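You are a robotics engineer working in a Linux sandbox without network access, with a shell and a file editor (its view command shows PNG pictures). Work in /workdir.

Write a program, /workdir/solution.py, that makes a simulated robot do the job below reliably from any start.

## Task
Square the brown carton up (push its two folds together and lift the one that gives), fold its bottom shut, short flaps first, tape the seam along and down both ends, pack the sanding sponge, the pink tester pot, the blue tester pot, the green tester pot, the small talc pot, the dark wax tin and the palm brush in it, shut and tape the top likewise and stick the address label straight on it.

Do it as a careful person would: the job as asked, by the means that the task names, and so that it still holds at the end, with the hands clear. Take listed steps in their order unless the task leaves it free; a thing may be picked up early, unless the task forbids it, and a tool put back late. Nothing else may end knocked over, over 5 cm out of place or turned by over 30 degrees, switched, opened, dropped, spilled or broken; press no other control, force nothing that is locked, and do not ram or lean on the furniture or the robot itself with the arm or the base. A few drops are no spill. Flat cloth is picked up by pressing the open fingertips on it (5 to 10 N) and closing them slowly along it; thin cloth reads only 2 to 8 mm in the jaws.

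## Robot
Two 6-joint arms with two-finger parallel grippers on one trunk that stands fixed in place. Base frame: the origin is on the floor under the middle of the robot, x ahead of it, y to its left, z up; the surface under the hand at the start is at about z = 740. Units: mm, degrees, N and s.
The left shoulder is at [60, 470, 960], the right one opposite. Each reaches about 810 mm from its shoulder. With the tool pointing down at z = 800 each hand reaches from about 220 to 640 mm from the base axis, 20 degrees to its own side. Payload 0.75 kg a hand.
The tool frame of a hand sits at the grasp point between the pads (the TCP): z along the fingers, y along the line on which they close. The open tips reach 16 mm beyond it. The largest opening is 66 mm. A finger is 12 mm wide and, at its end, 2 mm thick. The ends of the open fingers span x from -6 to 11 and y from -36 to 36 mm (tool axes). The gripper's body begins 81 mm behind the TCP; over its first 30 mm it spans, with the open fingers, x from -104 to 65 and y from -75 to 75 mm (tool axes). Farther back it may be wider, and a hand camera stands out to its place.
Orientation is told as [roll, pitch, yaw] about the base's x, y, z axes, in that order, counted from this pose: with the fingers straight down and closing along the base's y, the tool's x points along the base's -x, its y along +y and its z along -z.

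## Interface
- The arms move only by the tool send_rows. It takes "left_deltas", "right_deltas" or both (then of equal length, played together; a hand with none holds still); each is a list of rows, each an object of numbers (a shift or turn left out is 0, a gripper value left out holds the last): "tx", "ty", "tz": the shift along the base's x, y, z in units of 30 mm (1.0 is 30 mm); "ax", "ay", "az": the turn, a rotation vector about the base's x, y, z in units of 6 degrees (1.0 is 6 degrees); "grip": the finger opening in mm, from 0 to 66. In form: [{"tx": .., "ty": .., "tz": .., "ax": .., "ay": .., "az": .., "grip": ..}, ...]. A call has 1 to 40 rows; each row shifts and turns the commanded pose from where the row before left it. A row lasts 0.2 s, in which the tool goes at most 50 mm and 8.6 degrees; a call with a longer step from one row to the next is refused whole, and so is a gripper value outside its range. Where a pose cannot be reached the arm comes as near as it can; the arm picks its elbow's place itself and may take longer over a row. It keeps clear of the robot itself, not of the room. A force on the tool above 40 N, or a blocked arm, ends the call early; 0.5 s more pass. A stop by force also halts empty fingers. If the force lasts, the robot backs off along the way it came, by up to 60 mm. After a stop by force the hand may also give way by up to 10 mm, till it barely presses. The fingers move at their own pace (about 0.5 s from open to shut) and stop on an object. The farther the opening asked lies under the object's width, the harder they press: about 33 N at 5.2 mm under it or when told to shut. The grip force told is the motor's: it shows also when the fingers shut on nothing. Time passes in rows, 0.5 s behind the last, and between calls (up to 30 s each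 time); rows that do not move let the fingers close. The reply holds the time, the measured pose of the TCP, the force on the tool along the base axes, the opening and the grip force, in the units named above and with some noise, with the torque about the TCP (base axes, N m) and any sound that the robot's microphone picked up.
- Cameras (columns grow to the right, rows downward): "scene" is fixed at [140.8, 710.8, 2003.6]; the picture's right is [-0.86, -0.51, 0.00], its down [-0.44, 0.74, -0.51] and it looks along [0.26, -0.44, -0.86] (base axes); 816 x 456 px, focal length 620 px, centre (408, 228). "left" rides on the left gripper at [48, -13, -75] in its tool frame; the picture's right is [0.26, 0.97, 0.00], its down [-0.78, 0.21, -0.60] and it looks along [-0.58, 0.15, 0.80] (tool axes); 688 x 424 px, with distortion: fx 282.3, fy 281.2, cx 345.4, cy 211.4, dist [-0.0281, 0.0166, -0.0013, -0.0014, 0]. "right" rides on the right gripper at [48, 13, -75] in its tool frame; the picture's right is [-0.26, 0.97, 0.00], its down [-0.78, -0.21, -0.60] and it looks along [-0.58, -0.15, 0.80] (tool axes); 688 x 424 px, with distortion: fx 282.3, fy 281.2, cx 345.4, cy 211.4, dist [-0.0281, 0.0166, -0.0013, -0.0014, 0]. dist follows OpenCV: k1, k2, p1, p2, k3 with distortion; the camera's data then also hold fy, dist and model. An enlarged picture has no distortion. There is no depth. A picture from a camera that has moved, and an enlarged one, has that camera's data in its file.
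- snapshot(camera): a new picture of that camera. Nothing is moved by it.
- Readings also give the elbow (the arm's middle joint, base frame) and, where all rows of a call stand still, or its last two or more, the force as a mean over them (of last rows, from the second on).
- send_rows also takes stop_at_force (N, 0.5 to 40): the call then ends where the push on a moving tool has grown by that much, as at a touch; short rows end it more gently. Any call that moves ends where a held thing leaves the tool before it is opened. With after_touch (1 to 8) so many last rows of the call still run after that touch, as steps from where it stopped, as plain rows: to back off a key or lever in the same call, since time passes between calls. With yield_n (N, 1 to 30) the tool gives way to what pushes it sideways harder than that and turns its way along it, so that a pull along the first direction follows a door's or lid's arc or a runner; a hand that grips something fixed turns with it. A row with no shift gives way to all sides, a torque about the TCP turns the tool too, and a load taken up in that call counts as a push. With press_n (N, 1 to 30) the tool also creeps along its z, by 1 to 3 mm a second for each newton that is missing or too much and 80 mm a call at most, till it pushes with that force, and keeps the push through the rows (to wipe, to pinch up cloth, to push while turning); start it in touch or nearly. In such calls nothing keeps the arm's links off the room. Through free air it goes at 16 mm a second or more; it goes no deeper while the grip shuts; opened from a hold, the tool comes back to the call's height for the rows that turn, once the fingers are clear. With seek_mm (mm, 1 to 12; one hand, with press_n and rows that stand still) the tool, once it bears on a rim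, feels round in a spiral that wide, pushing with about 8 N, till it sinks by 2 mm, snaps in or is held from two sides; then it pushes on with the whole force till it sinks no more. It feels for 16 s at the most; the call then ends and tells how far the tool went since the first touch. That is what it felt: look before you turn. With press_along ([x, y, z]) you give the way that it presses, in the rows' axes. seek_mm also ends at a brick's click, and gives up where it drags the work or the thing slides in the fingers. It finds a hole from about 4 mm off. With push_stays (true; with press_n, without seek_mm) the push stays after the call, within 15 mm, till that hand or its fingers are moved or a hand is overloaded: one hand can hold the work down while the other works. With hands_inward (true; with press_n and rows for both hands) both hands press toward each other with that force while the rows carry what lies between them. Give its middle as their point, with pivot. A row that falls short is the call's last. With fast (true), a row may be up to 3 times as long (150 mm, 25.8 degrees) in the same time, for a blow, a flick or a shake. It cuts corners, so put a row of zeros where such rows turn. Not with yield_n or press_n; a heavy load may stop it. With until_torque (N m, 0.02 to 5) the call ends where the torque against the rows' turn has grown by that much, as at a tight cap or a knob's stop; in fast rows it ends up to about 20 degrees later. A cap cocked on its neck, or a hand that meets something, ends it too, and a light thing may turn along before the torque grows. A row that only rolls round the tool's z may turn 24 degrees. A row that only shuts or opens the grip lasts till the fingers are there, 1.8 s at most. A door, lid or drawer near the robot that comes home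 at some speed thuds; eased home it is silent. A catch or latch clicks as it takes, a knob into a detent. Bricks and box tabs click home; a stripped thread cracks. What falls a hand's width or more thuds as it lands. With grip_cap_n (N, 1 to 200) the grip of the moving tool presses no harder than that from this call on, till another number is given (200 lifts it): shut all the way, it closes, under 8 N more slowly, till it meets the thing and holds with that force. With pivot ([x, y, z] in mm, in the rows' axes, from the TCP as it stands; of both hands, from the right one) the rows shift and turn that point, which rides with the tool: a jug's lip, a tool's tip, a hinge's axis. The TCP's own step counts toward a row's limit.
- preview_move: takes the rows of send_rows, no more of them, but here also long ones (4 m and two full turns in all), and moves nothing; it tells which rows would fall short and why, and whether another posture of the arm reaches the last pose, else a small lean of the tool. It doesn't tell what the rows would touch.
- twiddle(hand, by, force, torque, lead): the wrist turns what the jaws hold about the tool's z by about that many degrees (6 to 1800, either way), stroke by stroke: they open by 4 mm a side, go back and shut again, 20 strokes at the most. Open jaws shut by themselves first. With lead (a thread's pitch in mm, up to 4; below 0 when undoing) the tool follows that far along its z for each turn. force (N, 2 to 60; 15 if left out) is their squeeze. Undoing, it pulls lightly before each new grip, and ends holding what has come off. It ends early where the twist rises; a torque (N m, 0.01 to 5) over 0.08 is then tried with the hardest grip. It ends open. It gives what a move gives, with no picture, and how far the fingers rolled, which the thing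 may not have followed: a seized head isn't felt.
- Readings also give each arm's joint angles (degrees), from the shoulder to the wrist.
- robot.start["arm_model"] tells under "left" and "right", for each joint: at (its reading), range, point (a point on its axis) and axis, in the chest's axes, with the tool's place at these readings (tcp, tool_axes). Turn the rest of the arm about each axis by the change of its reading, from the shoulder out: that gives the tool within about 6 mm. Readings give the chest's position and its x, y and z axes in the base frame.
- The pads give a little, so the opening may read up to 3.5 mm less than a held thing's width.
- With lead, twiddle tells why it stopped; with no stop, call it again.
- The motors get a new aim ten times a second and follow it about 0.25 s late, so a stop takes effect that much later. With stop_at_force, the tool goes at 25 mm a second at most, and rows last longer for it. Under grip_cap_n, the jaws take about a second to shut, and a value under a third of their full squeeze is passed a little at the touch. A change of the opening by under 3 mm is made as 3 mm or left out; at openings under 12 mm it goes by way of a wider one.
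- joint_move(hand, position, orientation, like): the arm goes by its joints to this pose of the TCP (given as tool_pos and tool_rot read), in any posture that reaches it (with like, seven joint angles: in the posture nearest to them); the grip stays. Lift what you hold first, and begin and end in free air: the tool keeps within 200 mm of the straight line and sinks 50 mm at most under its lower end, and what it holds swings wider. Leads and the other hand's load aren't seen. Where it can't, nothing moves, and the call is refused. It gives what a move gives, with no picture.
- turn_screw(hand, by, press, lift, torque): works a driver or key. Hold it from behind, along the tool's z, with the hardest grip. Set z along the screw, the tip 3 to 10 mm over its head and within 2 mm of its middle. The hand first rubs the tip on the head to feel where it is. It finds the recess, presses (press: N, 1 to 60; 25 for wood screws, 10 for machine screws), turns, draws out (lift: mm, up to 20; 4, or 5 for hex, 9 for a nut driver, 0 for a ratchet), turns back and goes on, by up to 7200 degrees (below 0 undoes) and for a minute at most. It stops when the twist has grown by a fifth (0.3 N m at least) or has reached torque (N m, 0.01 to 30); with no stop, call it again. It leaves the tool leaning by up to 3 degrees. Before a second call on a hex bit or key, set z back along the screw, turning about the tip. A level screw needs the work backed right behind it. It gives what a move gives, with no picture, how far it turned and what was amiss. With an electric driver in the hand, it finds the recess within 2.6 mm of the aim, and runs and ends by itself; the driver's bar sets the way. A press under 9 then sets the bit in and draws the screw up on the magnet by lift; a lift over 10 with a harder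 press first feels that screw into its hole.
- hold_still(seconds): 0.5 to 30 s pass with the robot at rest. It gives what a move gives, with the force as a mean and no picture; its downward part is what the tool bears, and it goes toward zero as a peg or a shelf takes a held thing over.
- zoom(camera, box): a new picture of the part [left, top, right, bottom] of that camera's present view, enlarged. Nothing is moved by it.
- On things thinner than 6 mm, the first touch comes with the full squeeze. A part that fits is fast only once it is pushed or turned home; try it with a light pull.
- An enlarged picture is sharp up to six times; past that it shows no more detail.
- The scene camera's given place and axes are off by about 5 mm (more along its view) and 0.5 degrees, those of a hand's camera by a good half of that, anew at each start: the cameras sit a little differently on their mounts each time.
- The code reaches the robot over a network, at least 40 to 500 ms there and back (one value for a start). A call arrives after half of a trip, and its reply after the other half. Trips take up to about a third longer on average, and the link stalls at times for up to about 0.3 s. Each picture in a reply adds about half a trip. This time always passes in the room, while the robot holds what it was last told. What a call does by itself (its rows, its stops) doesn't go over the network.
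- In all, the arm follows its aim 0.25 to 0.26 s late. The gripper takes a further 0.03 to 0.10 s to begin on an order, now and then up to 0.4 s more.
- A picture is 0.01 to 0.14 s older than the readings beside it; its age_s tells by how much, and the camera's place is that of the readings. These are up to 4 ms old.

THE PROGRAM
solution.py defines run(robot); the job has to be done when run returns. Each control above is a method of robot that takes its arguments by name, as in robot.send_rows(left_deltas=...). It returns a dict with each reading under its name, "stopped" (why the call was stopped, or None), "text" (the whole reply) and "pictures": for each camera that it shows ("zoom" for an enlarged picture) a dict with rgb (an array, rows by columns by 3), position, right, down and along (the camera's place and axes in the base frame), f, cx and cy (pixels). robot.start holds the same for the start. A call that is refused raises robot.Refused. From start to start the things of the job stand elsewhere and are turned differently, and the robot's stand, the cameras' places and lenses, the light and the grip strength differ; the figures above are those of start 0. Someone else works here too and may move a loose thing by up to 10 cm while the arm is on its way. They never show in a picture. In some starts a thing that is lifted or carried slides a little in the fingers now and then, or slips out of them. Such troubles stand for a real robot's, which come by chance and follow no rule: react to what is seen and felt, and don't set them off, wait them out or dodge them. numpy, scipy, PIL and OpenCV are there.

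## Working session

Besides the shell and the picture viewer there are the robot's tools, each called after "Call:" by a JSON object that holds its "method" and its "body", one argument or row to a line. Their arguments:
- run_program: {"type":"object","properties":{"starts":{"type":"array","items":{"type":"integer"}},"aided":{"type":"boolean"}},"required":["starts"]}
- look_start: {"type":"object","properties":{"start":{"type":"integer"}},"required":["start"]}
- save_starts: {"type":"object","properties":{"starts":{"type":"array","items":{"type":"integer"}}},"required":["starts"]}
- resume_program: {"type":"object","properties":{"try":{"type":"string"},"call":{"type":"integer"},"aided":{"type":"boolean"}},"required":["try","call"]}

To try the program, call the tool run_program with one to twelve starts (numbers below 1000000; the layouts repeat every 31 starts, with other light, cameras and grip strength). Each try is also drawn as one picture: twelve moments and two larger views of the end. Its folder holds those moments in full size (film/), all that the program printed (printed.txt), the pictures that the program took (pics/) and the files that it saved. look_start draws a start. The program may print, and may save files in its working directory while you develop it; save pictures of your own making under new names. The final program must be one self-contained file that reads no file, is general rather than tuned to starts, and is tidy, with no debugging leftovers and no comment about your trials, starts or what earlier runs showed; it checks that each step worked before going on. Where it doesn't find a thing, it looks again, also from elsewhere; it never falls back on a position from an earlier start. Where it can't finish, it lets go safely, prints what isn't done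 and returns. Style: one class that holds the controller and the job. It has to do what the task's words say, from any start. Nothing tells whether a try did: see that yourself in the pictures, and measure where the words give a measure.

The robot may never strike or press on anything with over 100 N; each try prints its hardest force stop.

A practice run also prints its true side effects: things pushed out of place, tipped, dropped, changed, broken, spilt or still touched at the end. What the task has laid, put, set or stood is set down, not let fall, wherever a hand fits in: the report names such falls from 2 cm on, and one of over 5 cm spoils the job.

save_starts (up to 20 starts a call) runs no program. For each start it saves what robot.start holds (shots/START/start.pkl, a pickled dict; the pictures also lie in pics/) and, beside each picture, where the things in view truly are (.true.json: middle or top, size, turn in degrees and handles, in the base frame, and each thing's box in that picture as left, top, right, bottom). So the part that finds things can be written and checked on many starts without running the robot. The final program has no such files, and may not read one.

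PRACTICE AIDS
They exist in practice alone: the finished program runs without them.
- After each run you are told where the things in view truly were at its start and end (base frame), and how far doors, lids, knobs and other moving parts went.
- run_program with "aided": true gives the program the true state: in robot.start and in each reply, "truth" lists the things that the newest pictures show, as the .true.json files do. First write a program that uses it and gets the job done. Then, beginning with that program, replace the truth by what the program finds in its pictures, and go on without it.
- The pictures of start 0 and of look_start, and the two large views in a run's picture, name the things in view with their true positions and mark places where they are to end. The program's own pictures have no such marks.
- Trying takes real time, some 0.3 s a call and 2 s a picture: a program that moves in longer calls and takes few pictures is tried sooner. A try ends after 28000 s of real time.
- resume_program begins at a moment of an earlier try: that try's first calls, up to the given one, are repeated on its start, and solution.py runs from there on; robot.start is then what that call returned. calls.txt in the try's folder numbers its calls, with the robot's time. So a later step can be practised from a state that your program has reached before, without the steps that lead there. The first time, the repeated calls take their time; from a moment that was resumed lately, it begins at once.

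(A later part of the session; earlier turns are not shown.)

```bash
cd /workdir && cat src/o_plan.py src/p_fold.py
```

```text
    # ---- Choosing places ----

    def flat_spot(self):
        """Where the flat carton's middle is to lie for squaring up."""
        x, roll = min(np.clip(self.carton.rim[0], 400, 440), self.leaflet.place[0] - 150), self.blocks["roll"][0]
        return np.array([x, roll[1] + max(282, 248 + np.sqrt(max(76**2 - (roll[0] - x + 38) ** 2, 0))), LYING])

    def work_spot(self, height):
        """Where both hands get at the standing carton."""
        return np.array([max(370, self.bench[0, 0] + 95), max(20, self.blocks["roll"][0][1] + 205), height])

    def taping_spot(self, height):
        """The place and yaw, beside the gun, at which the arms get round both ends of the carton and can then turn it over."""
        grasp = self.on_gun(self.gun.place, about_z(self.gun.yaw))
        taking = [arm_balls("right", postures("right", pose)[0]) for pose in (grasp, shifted(grasp, 62 * EZ - 12 * EX))]
        things = [self.blocks[name] for name in ("gun", "feeder", "sill", "leaflet")]
        rounds = [(self.blocks["roll"][0], 54)] + [part for name, found in self.goods.items() for part in discs(name, found)]
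        edge = np.array([(a, b, 0) for a in np.linspace(-1, 1, 7) for b in np.linspace(-1, 1, 5) if max(abs(a), abs(b)) == 1]) * [*CORNER, 0]
        carried = [gun_balls(GUN_HOLD)]

        def worth(x, y, yaw):
            top, (u, v) = np.array([x, y, height]), level_axes(yaw)
            block, outline = upright_block(top, yaw, *CORNER, height), at_height(top, TABLE + 10) + edge @ about_z(yaw).T
            room = min(x - self.bench[0, 0] - 80, *(block_distance(outline, thing).min() for thing in things),
                       *(block_distance(at_height(middle, TABLE + 10)[None], block)[0] - radius for middle, radius in rounds))
            least = min(room - 12, *((block_distance(centres, block) - radii).min() for centres, radii in taking))
            if least < -15:
                return least - 100
            for along, up, lean in ((150, -50, 4), (120, 25, 4), (-138, -14, 60), (-136, -60, 54)):
                q = postures("right", self.on_gun(top + along * u + up * EZ, gun_axes(-u, lean)))[0]
                centres, radii = arm_balls("right", q, carried)
                clear = min((block_distance(centres, self.blocks[name]) - radii).min() for name in ("deck", "sill", "back", "feeder"))
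                least = min(least, 1.5 * (q[2] - 38), margin(q), 6 * (clear - 2))
            for pose in ((top - 45 * u, tilted(-u, v, 20, 0, 1)), (top + 60 * v + 10 * u, tilted(-u, v, 20, 35, 1))):
                least = min(least, 1.5 * (postures("left", pose)[0][2] - 38))
            if height == INVERTED:
                pinch = corner_pinch(top - 74.5 * EZ, yaw - bearing(CORNER), 0, 25)["left"]
                least = min(least, 3 * (166 - postures("left", pinch)[0][3] % 360))
            return least

        best = max(product(range(340, 561, 20), range(-180, 121, 20), range(-60, -9, 10)), key=lambda spot: worth(*spot))
        x, y, yaw = max((np.add(best, by) for by in product((-10, 0, 10), (-10, 0, 10), (-5, 0, 5))), key=lambda spot: worth(*spot))
        self.dev_log('taping spot', x, y, yaw, worth(x, y, yaw))
        return np.array([x, y, height]), float(yaw)

    def room_at(self, points, name):
        """How far points lie from the goods other than the named one."""
        others = [part for other, found in self.goods.items() if other != name for part in discs(other, found)]
        return np.min([np.full(len(points), 99.0)] + [np.linalg.norm((points - middle)[:, :2], axis=1) - radius for middle, radius in others], axis=0)

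    def out_of_the_way(self, points):
        """How far points lie outside the room that the carton will take, and within the left hand's reach."""
        points, (rim, yaw, skew, _) = points * [1, 1, 0] + TABLE * EZ, self.carton
        away = [np.linalg.norm(points - self.work_spot(TABLE), axis=1) - 165, 660 - np.linalg.norm((points - SHOULDER["left"])[:, :2], axis=1)]
        if skew < 45:
            spot = self.flat_spot()
            away += [block_distance(points, upright_block(rim + (spot - rim) * share, yaw + (-90 - yaw) * share, 205, 141, 900)) - 12 * share
                     for share in (0, 0.5, 1)]
            away.append(np.linalg.norm(points - spot - [-30, 235, 0], axis=1) - 28)
        return np.min(away, axis=0)

    # ---- Squaring up and standing ----

    def drag_flat(self):
        """Slides the flat carton under two fingertips to where the hands get at its folds."""
        spot = self.flat_spot()

        def fingers(rim, yaw, up=60.0, force=np.zeros(3)):
            tips = {hand: rim + SIDE[hand] * 150 * heading(yaw) + (11 + up) * EZ for hand in HANDS}
            return {hand: (tip, reaching(hand, tip, 14), force) for hand, tip in tips.items()}

        for _ in range(3):
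            if norm(self.carton.rim - spot) < 16 and abs(self.carton.yaw + 90) < 5:
                return
            rim, yaw = self.approach(fingers, 0)
            pull = 2 * unit(spot - rim)
            self.move(fingers(rim, yaw, 8), step=15)
            self.settle(*HANDS, tries=1)
            self.move(*[fingers(rim, yaw, 8)] * 5, fingers(rim, yaw, 8, pull), fingers(spot, -90, 8, pull), step=6, rest=2, press_n=4, press_along=[0, 0, -1])
            self.dev_rep('dragged')
            self.move(fingers(spot, -90, 80), step=15)
            self.settle(*HANDS)
            self.expect(rim=spot, yaw=-90.0)
            self.find_carton()

    def push_folds(self):
        """Pushes the two folds together, lifts the one that gives and bends the walls past square."""
        start = self.carton.skew if self.carton.skew > 6 else 2.0

        def folds(rim, yaw, angle, slide=0.0):
            u, v = level_axes(yaw)
            front = rim - 30 * v + (slide - HALF_WIDTH * cos_sin(start)[0]) * u
            return front - 124 * u, front + 122 * u + 170 * (cos_sin(angle)[0] * u + cos_sin(angle)[1] * EZ * (angle > 3))

        def beside(rim, yaw, up=70.0):
            (u, v), (left, right) = level_axes(yaw), folds(rim, yaw, start)
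            return {"left": (left - 15 * u + up * EZ, axes(leaning(u, 14), u)), "right": (right + 16 * u + up * EZ, tilted(-v, u, 8, 10, 1))}

        rim, yaw = self.approach(beside, 0)
        u, v = level_axes(yaw)
        self.move(beside(rim, yaw, 14), step=15)
        self.settle(*HANDS)
        self.touch_down(beside(rim, yaw, 0))

        def push(force, angle, slide=0.0, lean=14.0, roll=0.0, lift=0.0):
            left, right = folds(rim, yaw, angle, slide)
            squeeze = unit(right - left) * force
            return {"left": (left, axes(leaning(u, lean), u) @ about_z(roll), squeeze - 4 * EZ),
                    "right": (right, tilted(-v, u, 8, 10, 1), EZ * lift - squeeze)}

        self.dev_rep('down')
        self.move(push(0, start, lift=-3), push(6, start, lift=-2), step=3, rest=2)
        self.dev_rep('touch')
        if start < 10:
            span = norm(self.pose("left")[0] - self.pose("right")[0])
            self.move(push(16, start), push(20, 5, lift=4), push(22, 10, lift=4), step=5, rest=4, patience=0)
            self.dev_rep(22)
            self.dev_see('10')
            for force in (20, 23, 24):
                self.move(push(force, 20, lift=2), step=5, rest=3, patience=0)
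                self.dev_rep(force)
                if norm(self.pose("left")[0] - self.pose("right")[0]) < span - 4:
                    break
            else:
                self.move(push(10, 5), step=8)
                raise Mishap("neither fold gives")
        self.move(*(push(*args) for args in ((12, 24, 5), (8, 35, 20, 22), (5, 50, 45, 32, 90)) if args[1] > min(start, 49)), step=8)
        self.dev_see('50')
        middle = rim + (110 - HALF_WIDTH * cos_sin(start)[0]) * u

        def bend(angle, levelled, lean):
            c, s = cos_sin(angle)
            tip = turn(v * np.degrees(np.arctan2(170 * s, 240 + 170 * c)) * levelled)
            left, right = tip @ (-240 * u), tip @ (170 * (c * u + s * EZ))
            hinge = middle - 30 * v - u * ((left + right) @ u) / 2
            return {"left": (hinge + left - 2 * u + 2 * EZ, axes(leaning(u, lean), -v), 2 * u),
                    "right": (hinge + right - 4 * EZ, tilted(-v, u, 0, 10, 1), -2 * u)}

        self.move(*(bend(*args) for args in ((60, .5, 35), (75, .8, 38), (90, 1, 40), (105, 1, 45), (120, 1, 50), (135, 1, 55))), step=8, rest=20)
        self.dev_see('over')
        self.move(*(bend(*args) for args in ((120, .9, 55), (105, .6, 55), (95, .3, 55), (85, .1, 50), (75, 0, 50), (60, 0, 50))), step=10)
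        self.shift(left=-20 * u + 25 * EZ, right=40 * u + 50 * EZ)
        self.shift(left=-20 * u + 130 * EZ, right=20 * u + 30 * EZ)
        self.expect(rim=middle, skew=85.0)

    def square_up(self):
        if self.carton.skew < 6:
            for name in GOODS:
                if min(self.out_of_the_way(middle[None])[0] - radius for middle, radius in discs(name, self.goods[name])) < 0:
                    self.relocate(name)
            self.drag_flat()
        if self.carton.skew < 65:
            self.push_folds()
        self.find_carton({"skew": 55.0}, {"skew": 25.0}, {"skew": 2.0})
        if self.carton.skew < 65:
            raise Mishap("the carton has not stayed square")

    def stand(self):
        """Takes the lying carton by the short flaps that face the robot and stands it on its other end."""
        if self.carton.rim[2] == INVERTED:
            return
        spot, up = self.work_spot(INVERTED), (HALF_WIDTH + 4.5) * EZ

        def tipping(rim, yaw, tilt):
            for tipped in range(0, 91, 15):
                share, (c, s) = tipped / 90, cos_sin(tipped)
                middle = at_height(rim + (spot - rim) * share, TABLE + 140 * s + 88 * c + 25)
                yield stand_grip(middle, yaw + (-90 - yaw) * share, tipped, tilt, 20 * share)

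        def worth(tilt):
            ways = [stand_grip(self.carton.rim + up, self.carton.yaw, 0, tilt), *tipping(*self.carton[:2], tilt)]
            return min(20, *(self.ease(hand, [way[hand] for way in ways], 0, ("goods", "carton", "arm")) for hand in HANDS))

        tilt = max((32, 36, 40, 44, 48, 52), key=worth)
        self.dev_log('tilt', tilt, worth(tilt))
        rim, yaw = self.approach(lambda rim, yaw: shifted_way(stand_grip(rim + up, yaw, 0, 55, back=90), 50 * EZ), 56)
        self.move(stand_grip(rim + up, yaw, 0, tilt, back=65))
        self.settle(*HANDS)
        self.move(stand_grip(rim + up, yaw, 0, tilt), step=12)
        self.settle(*HANDS, tries=1)
        self.pinch_flaps(*HANDS)
        self.set_down, self.doubts = self.lower_carton, [{"rim": at_height(spot, height), "yaw": -90.0} for height in (LYING, INVERTED)]
        self.move(*tipping(rim, yaw, tilt), step=15)
        self.settle(*HANDS, tries=1, within=4)
        middle = spot - (HALF_HEIGHT - 10) * EZ
        self.move(stand_grip(middle, -90, 90, tilt, 20), step=4, rest=1)
        self.set_down = None
        self.grip(left=20, right=20)
        self.move(stand_grip(middle, -90, 90, 20, 15), step=15)
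        self.grip(left=40, right=40)
        self.move(stand_grip(middle, -90, 90, 7, 8, depth=-15), step=15)
        self.expect(Carton(spot, -90.0, 90.0, np.array([-8.0, -8.0, 0, 0])))
        self.find_carton({"rim": at_height(spot, LYING)})
        if self.carton.rim[2] != INVERTED:
            raise Mishap("the carton has not stayed on its end")

    def pinch_flaps(self, *hands):
        self.grip(**dict.fromkeys(hands, 0))
        self.dev_rep('pinched')
        if not all(1.2 < self.gap(hand) < 9 for hand in hands):
            raise Mishap("a hand has missed its flap")

    def lower_carton(self):
        self.set_down = None
        depth = min(self.pose(hand)[0][2] for hand in HANDS) - TABLE - 60
        self.move({hand: shifted(self.planned(hand), -min(depth, 60) * EZ) for hand in HANDS}, step=4, stop_at_force=8)

    # ---- Folding ----

    def carry_by_short_flaps(self):
        """Takes the standing carton by its short flaps to the work spot and keeps hold of them; gives that spot."""
        spot = self.work_spot(self.carton.rim[2])

        def both(rim, yaw, fold=-10.0, radius=115.0):
            return {hand: short_flap_grip(rim, yaw, hand, fold, -20, radius) for hand in HANDS}

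        rim, yaw = self.approach(both, 56)
        self.move(both(rim, yaw, -3, 50), step=12)
        self.settle(*HANDS)
        self.pinch_flaps(*HANDS)
        carrying = [both(rim + (spot - rim) * share + 5 * EZ, yaw + (-90 - yaw) * share, -3, 50) for share in (0, 0.5, 1)]
        self.move(*carrying, both(spot, -90, -3, 50), step=15)
        self.expect(rim=spot, yaw=-90.0)
        return spot

    def bend_long_flaps_out(self, angle):
        """Pushes both long flaps outward from inside, by so many degrees."""
        (rim, yaw, _, folds), (u, v) = self.carton, level_axes(self.carton.yaw)
        first = -max(*folds[2:], 0)

        def push(fold, off=4.0, lift=0.0):
            return {hand: (on_flap(rim - SIDE[hand] * HALF_WIDTH * v + lift * EZ, -SIDE[hand] * v, fold, 62, off),
                           tilted(SIDE[hand] * u, v, 35, 0, -1)) for hand in HANDS}

        self.swing(push(first, 12, 70), dict.fromkeys(HANDS, 0))
        self.move(push(first, 12), step=15)
        self.settle(*HANDS)
        self.move(push(15), push(35), push(angle), step=8, rest=15)
        self.move(push(35), push(15), push(10, 4, 90), step=15)
        self.expect(folds=np.array([*folds[:2], 36 - angle, 36 - angle]))
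        self.find_carton()

    def free_short_flaps(self):
        """Bends long flaps back that lean into the short flaps' way."""
        if max(self.carton.folds[2:]) > 10:
            self.bend_long_flaps_out(40)

    def crease_short_flaps(self):
        """Starts the crease of each short flap while the other hand steadies the carton."""
        self.free_short_flaps()
        spot = self.carry_by_short_flaps()

        def hold(hand, fold, radius=50.0):
            return {hand: short_flap_grip(spot, -90, hand, fold, -20 - 0.4 * max(fold - 10, 0) * (hand == "right"), radius)}

        self.move({**hold("left", 15), **hold("right", -14)})
        for hand in HANDS:
            self.move(*(hold(hand, fold) for fold in (15, 30, 42, 18)), step=10)
            self.grip(**{hand: 30})
            self.move(hold(hand, 18, 110), shifted_way(hold(hand, -20, 110), 30 * EZ - 40 * SIDE[hand] * EY), step=20)
        self.expect(folds=np.array([10.0, 10.0, 0, 0]))
        self.find_carton()

    def tuck_short_flaps(self):
        """Bends both short flaps so far in that they spring back no higher than level."""
        self.free_short_flaps()
        splay = np.clip(-min(self.carton.folds[:2]), 0, 30)

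        def push(rim, yaw, fold=-splay, lean=35.0, off=50.0, lift=75.0):
            inward = {hand: -SIDE[hand] * heading(yaw) for hand in HANDS}
            return {hand: (on_flap(rim - HALF_LENGTH * way + (lift - 3.5) * EZ, way, fold, 62, off), axes(leaning(way, lean), way))
                    for hand, way in inward.items()}

        rim, yaw = self.approach(push, 40)
        bends = [push(rim, yaw, fold, lean, 6, 0)
                 for fold, lean in ((15, 35), (30, 33), (50, 30), (70, 30), (90, 30), (110, 25), (125, 18), (140, 10), (150, 5), (158, 0))]
        self.move(push(rim, yaw, lift=20), push(rim, yaw, off=24, lift=0), step=15)
        self.settle(*HANDS)
        self.move(*bends, step=8)
        self.reading = self.robot.hold_still(seconds=25)
        self.dev_rep('tucked')
        self.dev_see('in')
        self.move(*bends[-2:3:-1], push(rim, yaw, 70, 30, 25, 0), push(rim, yaw, 50, 30, 25, 60), step=15)
        longs = self.carton.folds[2:]
        self.expect(folds=np.array([90, 90, *longs]))
        self.find_carton({"folds": np.array([30, 90, *longs])}, {"folds": np.array([90, 30, *longs])})
        if min(self.carton.folds[:2]) < 55:
            raise Mishap("a short flap has sprung up again")

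    def take_long_flaps(self, hands):
        """Takes hold of upright long flaps, the far one with the left hand; with both hands, carries the carton to the gun."""
        splays = np.clip(-self.carton.folds[2:], -30, 30)

        def hold(rim, yaw, radius=110.0, out=1.4):
            (u, v), lean = level_axes(yaw), 20 + 0.2 * (radius - 32)
            poses = {"left": (rim + (HALF_WIDTH + out * splays[1]) * v - 45 * u + radius * EZ, tilted(-u, v, lean, 0, 1)),
                     "right": (rim - (HALF_WIDTH + out * splays[0]) * v + 58 * u + (radius + 15) * EZ, tilted(u, v, 20, 0, -1))}
            return {hand: poses[hand] for hand in hands}

        rim, yaw = self.approach(hold, 56)
        self.move(hold(rim, yaw, 60, 1.2), hold(rim, yaw, 32, 0.6), step=12)
        self.settle(*hands)
        self.pinch_flaps(*hands)
        if hands == HANDS:
            spot, new_yaw = self.taping_spot(rim[2])
            carrying = [hold(rim + (spot - rim) * share + 2 * EZ, yaw + (new_yaw - yaw) * share**0.6, 32, 0) for share in np.linspace(0, 1, 9)]
            self.move(hold(rim, yaw, 32, 0), *carrying, hold(spot, new_yaw, 32, 0), step=15)
            self.settle(*HANDS, tries=1)
            self.expect(rim=spot, yaw=new_yaw)
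            self.dev_see('carried')
            self.grip(right=30)
            self.move({"right": hold(spot, new_yaw, 100, 0)["right"]}, step=15)

    def fold_long_flaps(self):
        """The right hand folds the near flap; the left, which holds the far one, folds that and takes over both."""
        (rim, yaw, _, folds), holding = self.carton, self.planned("left")
        (u, v), first = level_axes(yaw), folds[2] if folds[2] > 30 else 0.0

        def near(fold, radius=70.0, off=3.0, effort=1.0):
            push = flap_force(v, fold, radius) * effort
            return {"right": (on_flap(rim - HALF_WIDTH * v + 20 * u, v, fold, radius, off), tilted(u, v, 25, -17, -1), push),
                    "left": (*holding, -v * (push @ v))}

        def far(fold, lean, radius, opening, effort=1.0):
            point = on_flap(rim + HALF_WIDTH * v - 45 * u, -v, fold, radius, 3)
            return {"left": (*by_finger(point, tilted(-u, v, 20, -lean, 1), v, opening), flap_force(-v, fold, radius) * effort)}

        clear = 20 + max(-folds[2], 0)
        self.swing({"right": near(0, 115, clear + 5)["right"][:2]}, {"right": 0})
        self.move(near(first, 70, clear, 0), step=15)
        self.settle("right")
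        self.move(*(near(fold) for fold in np.linspace(first, 90, 7)), step=7)
        self.move({"right": (*self.planned("right"), -18 * EZ)}, step=6, rest=2)
        self.dev_see('pressed')
        self.move(far(20, 20, 32, 6, 0), far(35, 35, 32, 6, 0), step=8)
        self.grip(left=28)
        self.move(far(25, 20, 70, 28, 0), step=12)
        self.move(*(far(fold, lean, 71, 28) for fold, lean in ((40, 15), (55, 10), (72, 5), (90, 0))), step=7)
        self.move({"left": (*self.planned("left"), -24 * EZ), "right": self.planned("right")}, step=6, rest=2)
        self.shift(right=80 * EZ + 30 * u - 40 * v)

    def press_long_flaps(self):
        """Presses both long flaps, which lean inward, down with the left hand's open fingers."""
        def above(rim, yaw, up=100.0, force=0.0):
            u, v = level_axes(yaw)
            return {"left": (rim - 45 * u + up * EZ, tilted(-u, v, 20, 0, 1), -force * EZ)}

        rim, yaw = self.approach(lambda rim, yaw: {"left": above(rim, yaw)["left"][:2]}, 66)
        self.settle("left")
        self.move(above(rim, yaw, 50), above(rim, yaw, 20, 12), step=6)
        self.move(above(rim, yaw, 3, 20), step=4, rest=2, grips={"left": 28})

    def shut_long_flaps(self):
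        """Folds the long flaps and leaves the left hand on both, across the seam."""
        near, far = self.carton.folds[2:]
        if far > 30:
            self.press_long_flaps()
        else:
            self.take_long_flaps(HANDS if near < 30 else ("left",))
            self.fold_long_flaps()
        self.dev_see('shut')
        self.dev_rep('shut')
        self.expect(folds=np.full(4, 90.0))
        self.find_carton({"folds": np.array([90, 90, 45.0, 90])}, {"folds": np.array([90, 90, 90, 45.0])}, hands=("right",))
        if min(self.carton.folds[2:]) < 68 or abs(self.pose("left")[0][2] - self.carton.rim[2] - 3) > 14:
            raise Mishap("the long flaps are not down")
```

```bash
cd /workdir && cat src/q_tape.py src/r_turn.py src/t_label.py src/u_job.py
```

```text
    # ---- Taping ----

    def on_gun(self, roller, frame):
        """The right hand's pose that puts the gun it holds there."""
        return roller + frame @ self.gun_hold[0], frame @ self.gun_hold[1]

    def hold_gun(self, hold):
        self.gun_hold = place, frame = hold
        self.lever["right"] = -frame.T @ place
        self.load["right"] = (GUN_WEIGHT[0], frame.T @ (GUN_WEIGHT[1] - place))
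        self.carried["right"] = [gun_balls(hold)]

    def grasp_gun(self, hold):
        """Closes the right hand on the lying gun's handle."""
        def over(back, up):
            frame = about_z(self.gun.yaw)
            return {"right": (self.gun.place + frame @ (hold[0] + [-back, 0, up]), frame @ hold[1])}

        self.swing(over(25, 125), {"right": 46})
        seen = fit_gun([self.view("right"), self.view("scene", self.blocks["roll"][0], 200)], self.blocks["roll"][0], self.gun.yaw)
        self.dev_found('tape gun', seen)
        if seen.score > 0.18 and norm(seen.place - self.gun.place) < 20:
            self.note_gun(seen)
        else:
            self.find_gun(self.blocks["roll"][0])
            self.swing(over(25, 125), {"right": 46})
        self.move(over(12, 62), step=15)
        self.settle("right")
        self.move(over(12, 25), over(3, 8), step=10)
        self.settle("right")
        self.move(over(0, 1), step=4)
        self.grip(right=0)
        self.dev_rep('gun', 'right')
        if not 10 < self.gap("right") < 26:
            raise Mishap("the hand has missed the gun's handle")

    def slide_gun(self, place, yaw):
        """Slides the lying gun to another place, with the hand upright."""
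        self.grasp_gun(GUN_SLIDE)
        pose = (place + about_z(yaw) @ GUN_SLIDE[0] + EZ, about_z(yaw) @ GUN_SLIDE[1])
        self.move({"right": shifted(self.planned("right"), 3 * EZ)}, {"right": shifted(pose, 3 * EZ)}, step=8)
        self.settle("right")
        self.move({"right": pose}, step=4)
        self.grip(right=46)
        self.note_gun(Found(place, yaw, self.gun.score))
        self.shift(right=120 * EZ - 15 * EX)

    def draw_gun_out(self):
        """Slides a gun that lies too near to the robot's body for the hand to take it aslant."""
        lacking = GUN_NEAREST - self.gun.place[0]
        if lacking > 0:
            self.slide_gun(self.gun.place + (lacking + 10) * EX, self.gun.yaw)

    def put_gun_back(self):
        self.find_gun(self.blocks["roll"][0])
        if norm(self.gun.place - self.gun_home.place) > 20:
            self.slide_gun(*self.gun_home[:2])

    def take_gun(self):
        """Takes the gun by its handle, as near to the roll as the fingers go."""
        self.grasp_gun(GUN_HOLD)
        self.gun_rest, self.set_down = self.planned("right"), self.return_gun
        self.hold_gun(GUN_HOLD)
        del self.blocks["roll"], self.blocks["gun"]
        self.move({"right": shifted(self.gun_rest, 30 * EZ)}, {"right": shifted(self.gun_rest, 150 * EZ - 30 * EY)}, step=15)

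    def return_gun(self):
        self.set_down = None
        if self.gap("right") > 8:
            self.swing({"right": shifted(self.gun_rest, 150 * EZ - 30 * EY)})
            self.move({"right": shifted(self.gun_rest, 35 * EZ)})
            self.settle("right")
            self.move({"right": shifted(self.gun_rest, 2 * EZ)}, step=4)
        self.lever["right"], self.load["right"], self.carried["right"], self.gun_hold = np.zeros(3), None, [], GUN_HOLD
        self.move({"right": self.planned("right")}, rest=2)
        self.grip(right=46)
        self.shift(12, right=25 * EZ - 14 * EX)
        self.shift(right=125 * EZ - 10 * EX)
        self.note_gun(self.gun)

    def gauge_gun(self):
        """Measures how the gun sits in the hand."""
        (tip, tool), (place, frame) = self.pose("right"), self.gun_hold
        views = [self.view(hand) for hand in HANDS] + [self.view("scene", tip, 200)]

        def hold(p):
            return place + p[:3], turn(p[3:]) @ frame

        def stage(p):
            body = tool @ hold(p)[1].T
            return [Sight(view, gun_solids(tip - body @ hold(p)[0], body), brownness) for view in views]

        values, shares = fit(stage, np.zeros(6), [3, 1, 3, 1.5, 6, 1.5], (14, 10, 6, 3, 3))
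        self.dev_gauge(views, values, shares)
        self.hold_gun(hold(values))
        self.dev_gun('gauged')

    def tape(self):
        """Runs the gun up the far end, along the seam and down the near end; tells whether the strip is whole."""
        top, (u, v) = self.carton.rim + 3.5 * EZ, level_axes(self.carton.yaw)
        wall, depth = CORNER[0] + ROLLER, 60.0

        def at(along, up, lean, inward=0.0, down=0.0, aside=0.0):
            roller = top + along * u + (aside + 0.3 * down) * v + up * EZ
            return {"right": (*self.on_gun(roller, gun_axes(-u, lean)), inward * u - down * EZ)}

        def height():
            tip, tool = self.pose("right")
            return (tip + tool @ self.lever["right"] - top)[2]

        self.swing(at(wall + 36, 20, 8, aside=-60))
        self.move(at(wall + 30, -40, 4))
        self.settle("right")
        self.gauge_gun()
        self.move(at(wall + 16, -52, 4), step=10)
        self.settle("right")
        self.sounds.clear()
        self.move(at(wall, -52, 4), at(wall, -52, 4, -7), step=5, rest=2)
        face = wall - self.bear("right", 16)
        landing = (wall + face) / 2 - 27
        self.dev_gun('press')
        self.move(at(face, -12, 4, -7), at(face, 0, 4, -5), at(face, 12, 4, -2), at(face - 3, 24, 4), at(landing, 27, 4), step=5)
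        self.settle("right")
        caught = "rip" in self.sounds
        self.dev_gun('above')
        self.move(at(landing, 18, 4, 0, 2), at(landing - 2, ROLLER, 4, -1, 8), step=4, rest=1)
        self.dev_gun('landed')
        self.move(at(landing - 10, ROLLER, 5, -1, 16), at(50, ROLLER, 10, -1, 16), step=8, rest=2)
        self.dev_gun('50')
        steady = (top + 60 * v + 10 * u, tilted(-u, v, 20, 35, 1))
        top = top + np.clip(height() - ROLLER + 4, 0, 12) * EZ
        self.move({"left": self.planned("left")})
        self.shift(left=25 * EZ)
        self.move({"left": shifted(steady, 20 * EZ - 30 * u)}, grips={"left": 0})
        self.move({"left": shifted(steady, 20 * EZ)}, {"left": steady}, {"left": (*steady, -22 * EZ)}, step=6, rest=2)
        self.move(at(0, ROLLER, 20, -1, 13), at(-95, ROLLER, 48, -1, 12), step=8, rest=2)
        self.dev_gun('-95')
        self.move(at(-116, ROLLER, 49, -1, 9), at(-126, ROLLER + 2, 49), at(-wall - 4, ROLLER, 50), step=5)
        self.settle("right")
        self.dev_gun('past')
        self.move(at(-wall - 4, -10, 60), step=4)
        self.settle("right", tries=1)
        self.move(at(-wall, -10, 60, 6), step=4, rest=1)
        face = self.bear("right", 24) - wall
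        self.dev_gun('below')
        self.move(at(face, -30, 59, 6), at(face, -depth, 54, 7), step=5, rest=2)
        depth += np.clip(height() + depth, 0, 12)
        self.move(at(face, -depth, 54, 7), step=5, rest=1)
        face += self.bear("right", 10)
        self.dev_gun('down')
        whole = caught and "snap" not in self.sounds and self.sounds.count("rip") >= 6
        self.move(*(at(face - out, -depth, lean, 4) for out, lean in ((0, 48), (3, 38), (8, 28))), step=5, rest=2)
        self.move(at(-wall - 35, -depth + 10, 38), step=8)
        self.move(at(-wall - 35, 45, 25), step=12)
        whole = whole and "snap" in self.sounds
        self.dev_gun('off')
        self.move({"left": self.planned("left")})
        self.shift(left=90 * EZ + 120 * EY)
        self.move(at(-60, 60, 10, aside=-60), step=15)
        return whole

    def seal(self):
        """Shuts the long flaps and tapes them."""
        if min(self.carton.folds[:2]) < 55:
            self.tuck_short_flaps()
        self.draw_gun_out()
        self.shut_long_flaps()
        self.take_gun()
        whole = self.tape()
        self.return_gun()
        self.dev_log('taped', whole, self.sounds)
        views = self.find_carton(*({"folds": np.array([90, 90, *longs], float)} for longs in ((50, 50), (50, 90), (90, 50))))
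        self.dev_log('tape seen', tape_seen(views, self.carton))
        if not whole or min(self.carton.folds[2:]) < 70 or np.any(tape_seen(views, self.carton) < 0.04):
            raise Mishap("the tape has not taken")

    # ---- Turning over ----

    def turn_over(self):
        """Takes two opposite corners between the open fingers, rolls the carton over and sets it on its bottom."""
        if self.carton.rim[2] == UPRIGHT:
            return
        spot, last = self.work_spot(UPRIGHT), -80.0
        high, down = at_height(spot, 950), at_height(spot, TABLE + 78)
        rim, yaw = self.approach(lambda rim, yaw: shifted_way(corner_pinch(rim - 74.5 * EZ, yaw - bearing(CORNER), 0, 35, off=65), 30 * EZ), 50)
        low, first = rim - 74.5 * EZ, yaw - bearing(CORNER)
        self.move(corner_pinch(low, first, 0, 25, off=45))
        self.settle(*HANDS)
        self.move(corner_pinch(low, first, 0, 25), corner_pinch(low, first, 0, 25, 14), step=6, rest=2)
        self.grip(12, left=40, right=40)
        self.dev_rep('pinched')
        self.set_down = self.lower_carton
        self.doubts = [{"rim": at_height(spot, INVERTED), "yaw": last + bearing(CORNER), "folds": np.full(4, 90.0)},
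                       {"rim": spot, "yaw": last - bearing(CORNER), "folds": np.zeros(4)}]
        self.move(corner_pinch(low + 25 * EZ, first, 0, 25, 14), step=10)
        self.move(corner_pinch(high, last, 0, 0, 14), step=10)
        self.dev_see('up')
        for roll in (60, 120, 180):
            self.move(corner_pinch(high, last, roll, 0, 14), step=15)
        self.dev_see('180')
        self.move(corner_pinch(high - 60 * EZ, last, 180, 25, 14), corner_pinch(down + 15 * EZ, last, 180, 32, 14), step=10)
        self.move(corner_pinch(down - 10 * EZ, last, 180, 32, 12), step=4)
        self.set_down = None
        self.dev_see('down')
        self.move(corner_pinch(down - 10 * EZ, last, 180, 32), grips=dict.fromkeys(HANDS, 54), grip_cap_n=200)
        self.move(corner_pinch(down, last, 180, 32, off=40), shifted_way(corner_pinch(down, last, 180, 45, off=75), 120 * EZ), step=15)
        self.expect(skew=90.0, **self.doubts[1])
        self.find_carton(self.doubts[0])
        if self.carton.rim[2] != UPRIGHT:
            raise Mishap("the carton is not on its bottom")

    # ---- Labelling ----

    def label_plan(self):
        """The pitch and slant at which to nip the label, and the yaw along the seam at which to lay it."""
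        def worth(pitch, slant, yaw):
            ahead, along = heading(self.label.yaw), heading(yaw)
            peeling = [label_grip(self.label.place - back * ahead + up * EZ, self.label.yaw, pitch, slant) for back, up in ((66, 0), (120, 70), (120, 120))]
            laying = [label_grip(self.carton.rim - back * along + up * EZ, yaw, 24, slant) for back, up in ((60, 18), (45, 80), (110, 40))]
            return min(25, self.ease("right", peeling, 1, ("goods", "feeder", "arm")) + 10,
                       self.ease("right", laying, 1, ("goods", "carton", "arm"))) - abs(slant) / 8 - pitch / 3

        plan = max(product((25, 32, 39, 46), range(-45, 46, 5), (self.carton.yaw, self.carton.yaw + 180)), key=lambda plan: worth(*plan))
        self.dev_log('label plan', plan, worth(*plan))
        return plan

    def peel_label(self, pitch, slant):
        """Takes the label by the end that overhangs its feeder and draws it off."""
        middle, yaw, _ = self.label

        def nip(back, up=0.0):
            return {"right": label_grip(middle - (LABEL_HALF - 11 + back) * heading(yaw) + up * EZ, yaw, pitch, slant)}

        self.swing(nip(45, 60), {"right": 30}, posture=1)
        self.move(nip(28), step=15)
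        self.settle("right")
        self.dev_see('before', middle, 120)
        self.move(nip(0), step=6)
        self.settle("right", tries=1)
        self.grip(right=0)
        self.dev_see('held', middle, 120)
        self.move(nip(35, 18), nip(75, 70), step=5)
        self.move(nip(75, 120), step=12)
        self.dev_see('peeled', middle + [-100, 0, 80], 170)

    def lay_label(self):
        """Lays the label, free end first, along the seam, presses that end on and lets go."""
        self.find_label(self.label.place)
        pitch, slant, yaw = self.label_plan()
        self.peel_label(pitch, slant)
        ahead = heading(yaw)
        top = self.carton.rim + 3.5 * EZ - 0.5 * abs(slant) * ahead

        def nip(along, up):
            return {"right": label_grip(top + along * ahead + up * EZ, yaw, 24, slant)}

        self.swing(nip(-30, 130), posture=1)
        self.move(nip(-30, 75), step=15)
        self.settle("right")
        self.move(nip(-32, 50), nip(-38, 30), nip(-43, 14), step=6)
        self.dev_see('laid', top, 170)
        end = top + 35 * ahead
        self.hover_to_dab(end)
        self.move(dab(end), dab(end, 10), step=6, rest=2)
        self.dev_see('pressed', top, 170)
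        self.grip(right=12)
        self.move(nip(-75, 12), step=4)
        self.move(nip(-110, 80))
        self.park("right")
        self.move(dab(end), dab(end + 20 * EZ), step=8)
        for along in (5, -22, -48):
            self.dab_at(top + along * ahead)
        self.shift(left=100 * EZ)

    def dab_at(self, point):
        self.move(dab(point + 20 * EZ), dab(point), dab(point, 8), dab(point), dab(point + 20 * EZ), step=8)

    def label_on_carton(self):
        """The label, if it lies on the carton's top."""
        views = self.find_carton()
        top, frame = self.carton.rim + 3.5 * EZ, about_z(self.carton.yaw)
        found = spot_label(views, top, 150, self.carton.yaw)
        self.dev_label(views, found)
        return found if found.score > 0.25 and np.all(np.abs((found.place - top) @ frame)[:2] < CORNER - [45, 30]) else None

    def stick_label(self):
        """Lays the label on the carton and dabs it down all round."""
        found = self.label_on_carton()
        if found is None:
            self.lay_label()
            found = self.label_on_carton()
        if found is None:
            raise Mishap("the label is not on the carton")
        points = [found.place + about_z(found.yaw) @ [along, aside, 0]
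                  for along, aside in ((-46, 0), (-46, 27), (0, 27), (46, 27), (46, 0), (46, -27), (0, -27), (-46, -27))]
        self.hover_to_dab(points[0])
        for point in points:
            self.dab_at(point)
        self.shift(left=100 * EZ)
        self.dev_see('done', found.place, 170)
        if abs(found.yaw - self.carton.yaw) > 10:
            raise Mishap("the label is crooked")

    # ---- The job ----

    def let_go(self):
        """Sets down what the hands hold, opens them and draws them back."""
        for hand in HANDS:
            self.goal[hand], self.force[hand] = self.angles(hand), np.zeros(3)
        for ease_off in (lambda: self.set_down and self.set_down(),
                         lambda: self.grip(**{hand: min(self.gap(hand) + 24, 66) for hand in HANDS}),
                         lambda: self.move({hand: backed(self.planned(hand), 45) for hand in HANDS}, step=10),
                         lambda: self.shift(**{hand: max(1040 - self.planned(hand)[0][2], 0) * EZ for hand in HANDS})):
            with suppress(Mishap, self.robot.Refused):
                ease_off()

    def persist(self, step):
        """Tries a step a few times; tells whether it came off."""
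        self.doubts = []
        for attempt in range(5):
            try:
                if attempt and self.bench is not None:
                    self.find_carton({"folds": np.zeros(4)}, *self.doubts)
                step()
                return True
            except (Mishap, self.robot.Refused) as mishap:
                print("Trouble:", mishap)
                self.dev_see('trouble')
                self.let_go()
        return False

    def work(self):
        steps = [("find the things", self.survey), ("square the carton up", self.square_up), ("stand it bottom up", self.stand),
                 ("crease the bottom's short flaps", self.crease_short_flaps), ("shut and tape the bottom", self.seal),
                 ("turn the carton over", self.turn_over), ("spread the top's flaps", self.spread_flaps),
                 *((f"pack the {name}", partial(self.pack, name)) for name in GOODS), ("make room for the flaps", self.gather),
                 ("shut and tape the top", self.seal), ("stick the label on", self.stick_label), ("put the gun back", self.put_gun_back)]
        for number, (_, step) in enumerate(steps):
            if self.dev_skip(number, _): continue
            if not self.persist(step):
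                print("Not done:", "; ".join(what for what, _ in steps[number:]))
                break
        with suppress(Mishap, self.robot.Refused):
            self.park(*HANDS)


def run(robot):
    CartonPacker(robot).work()
```

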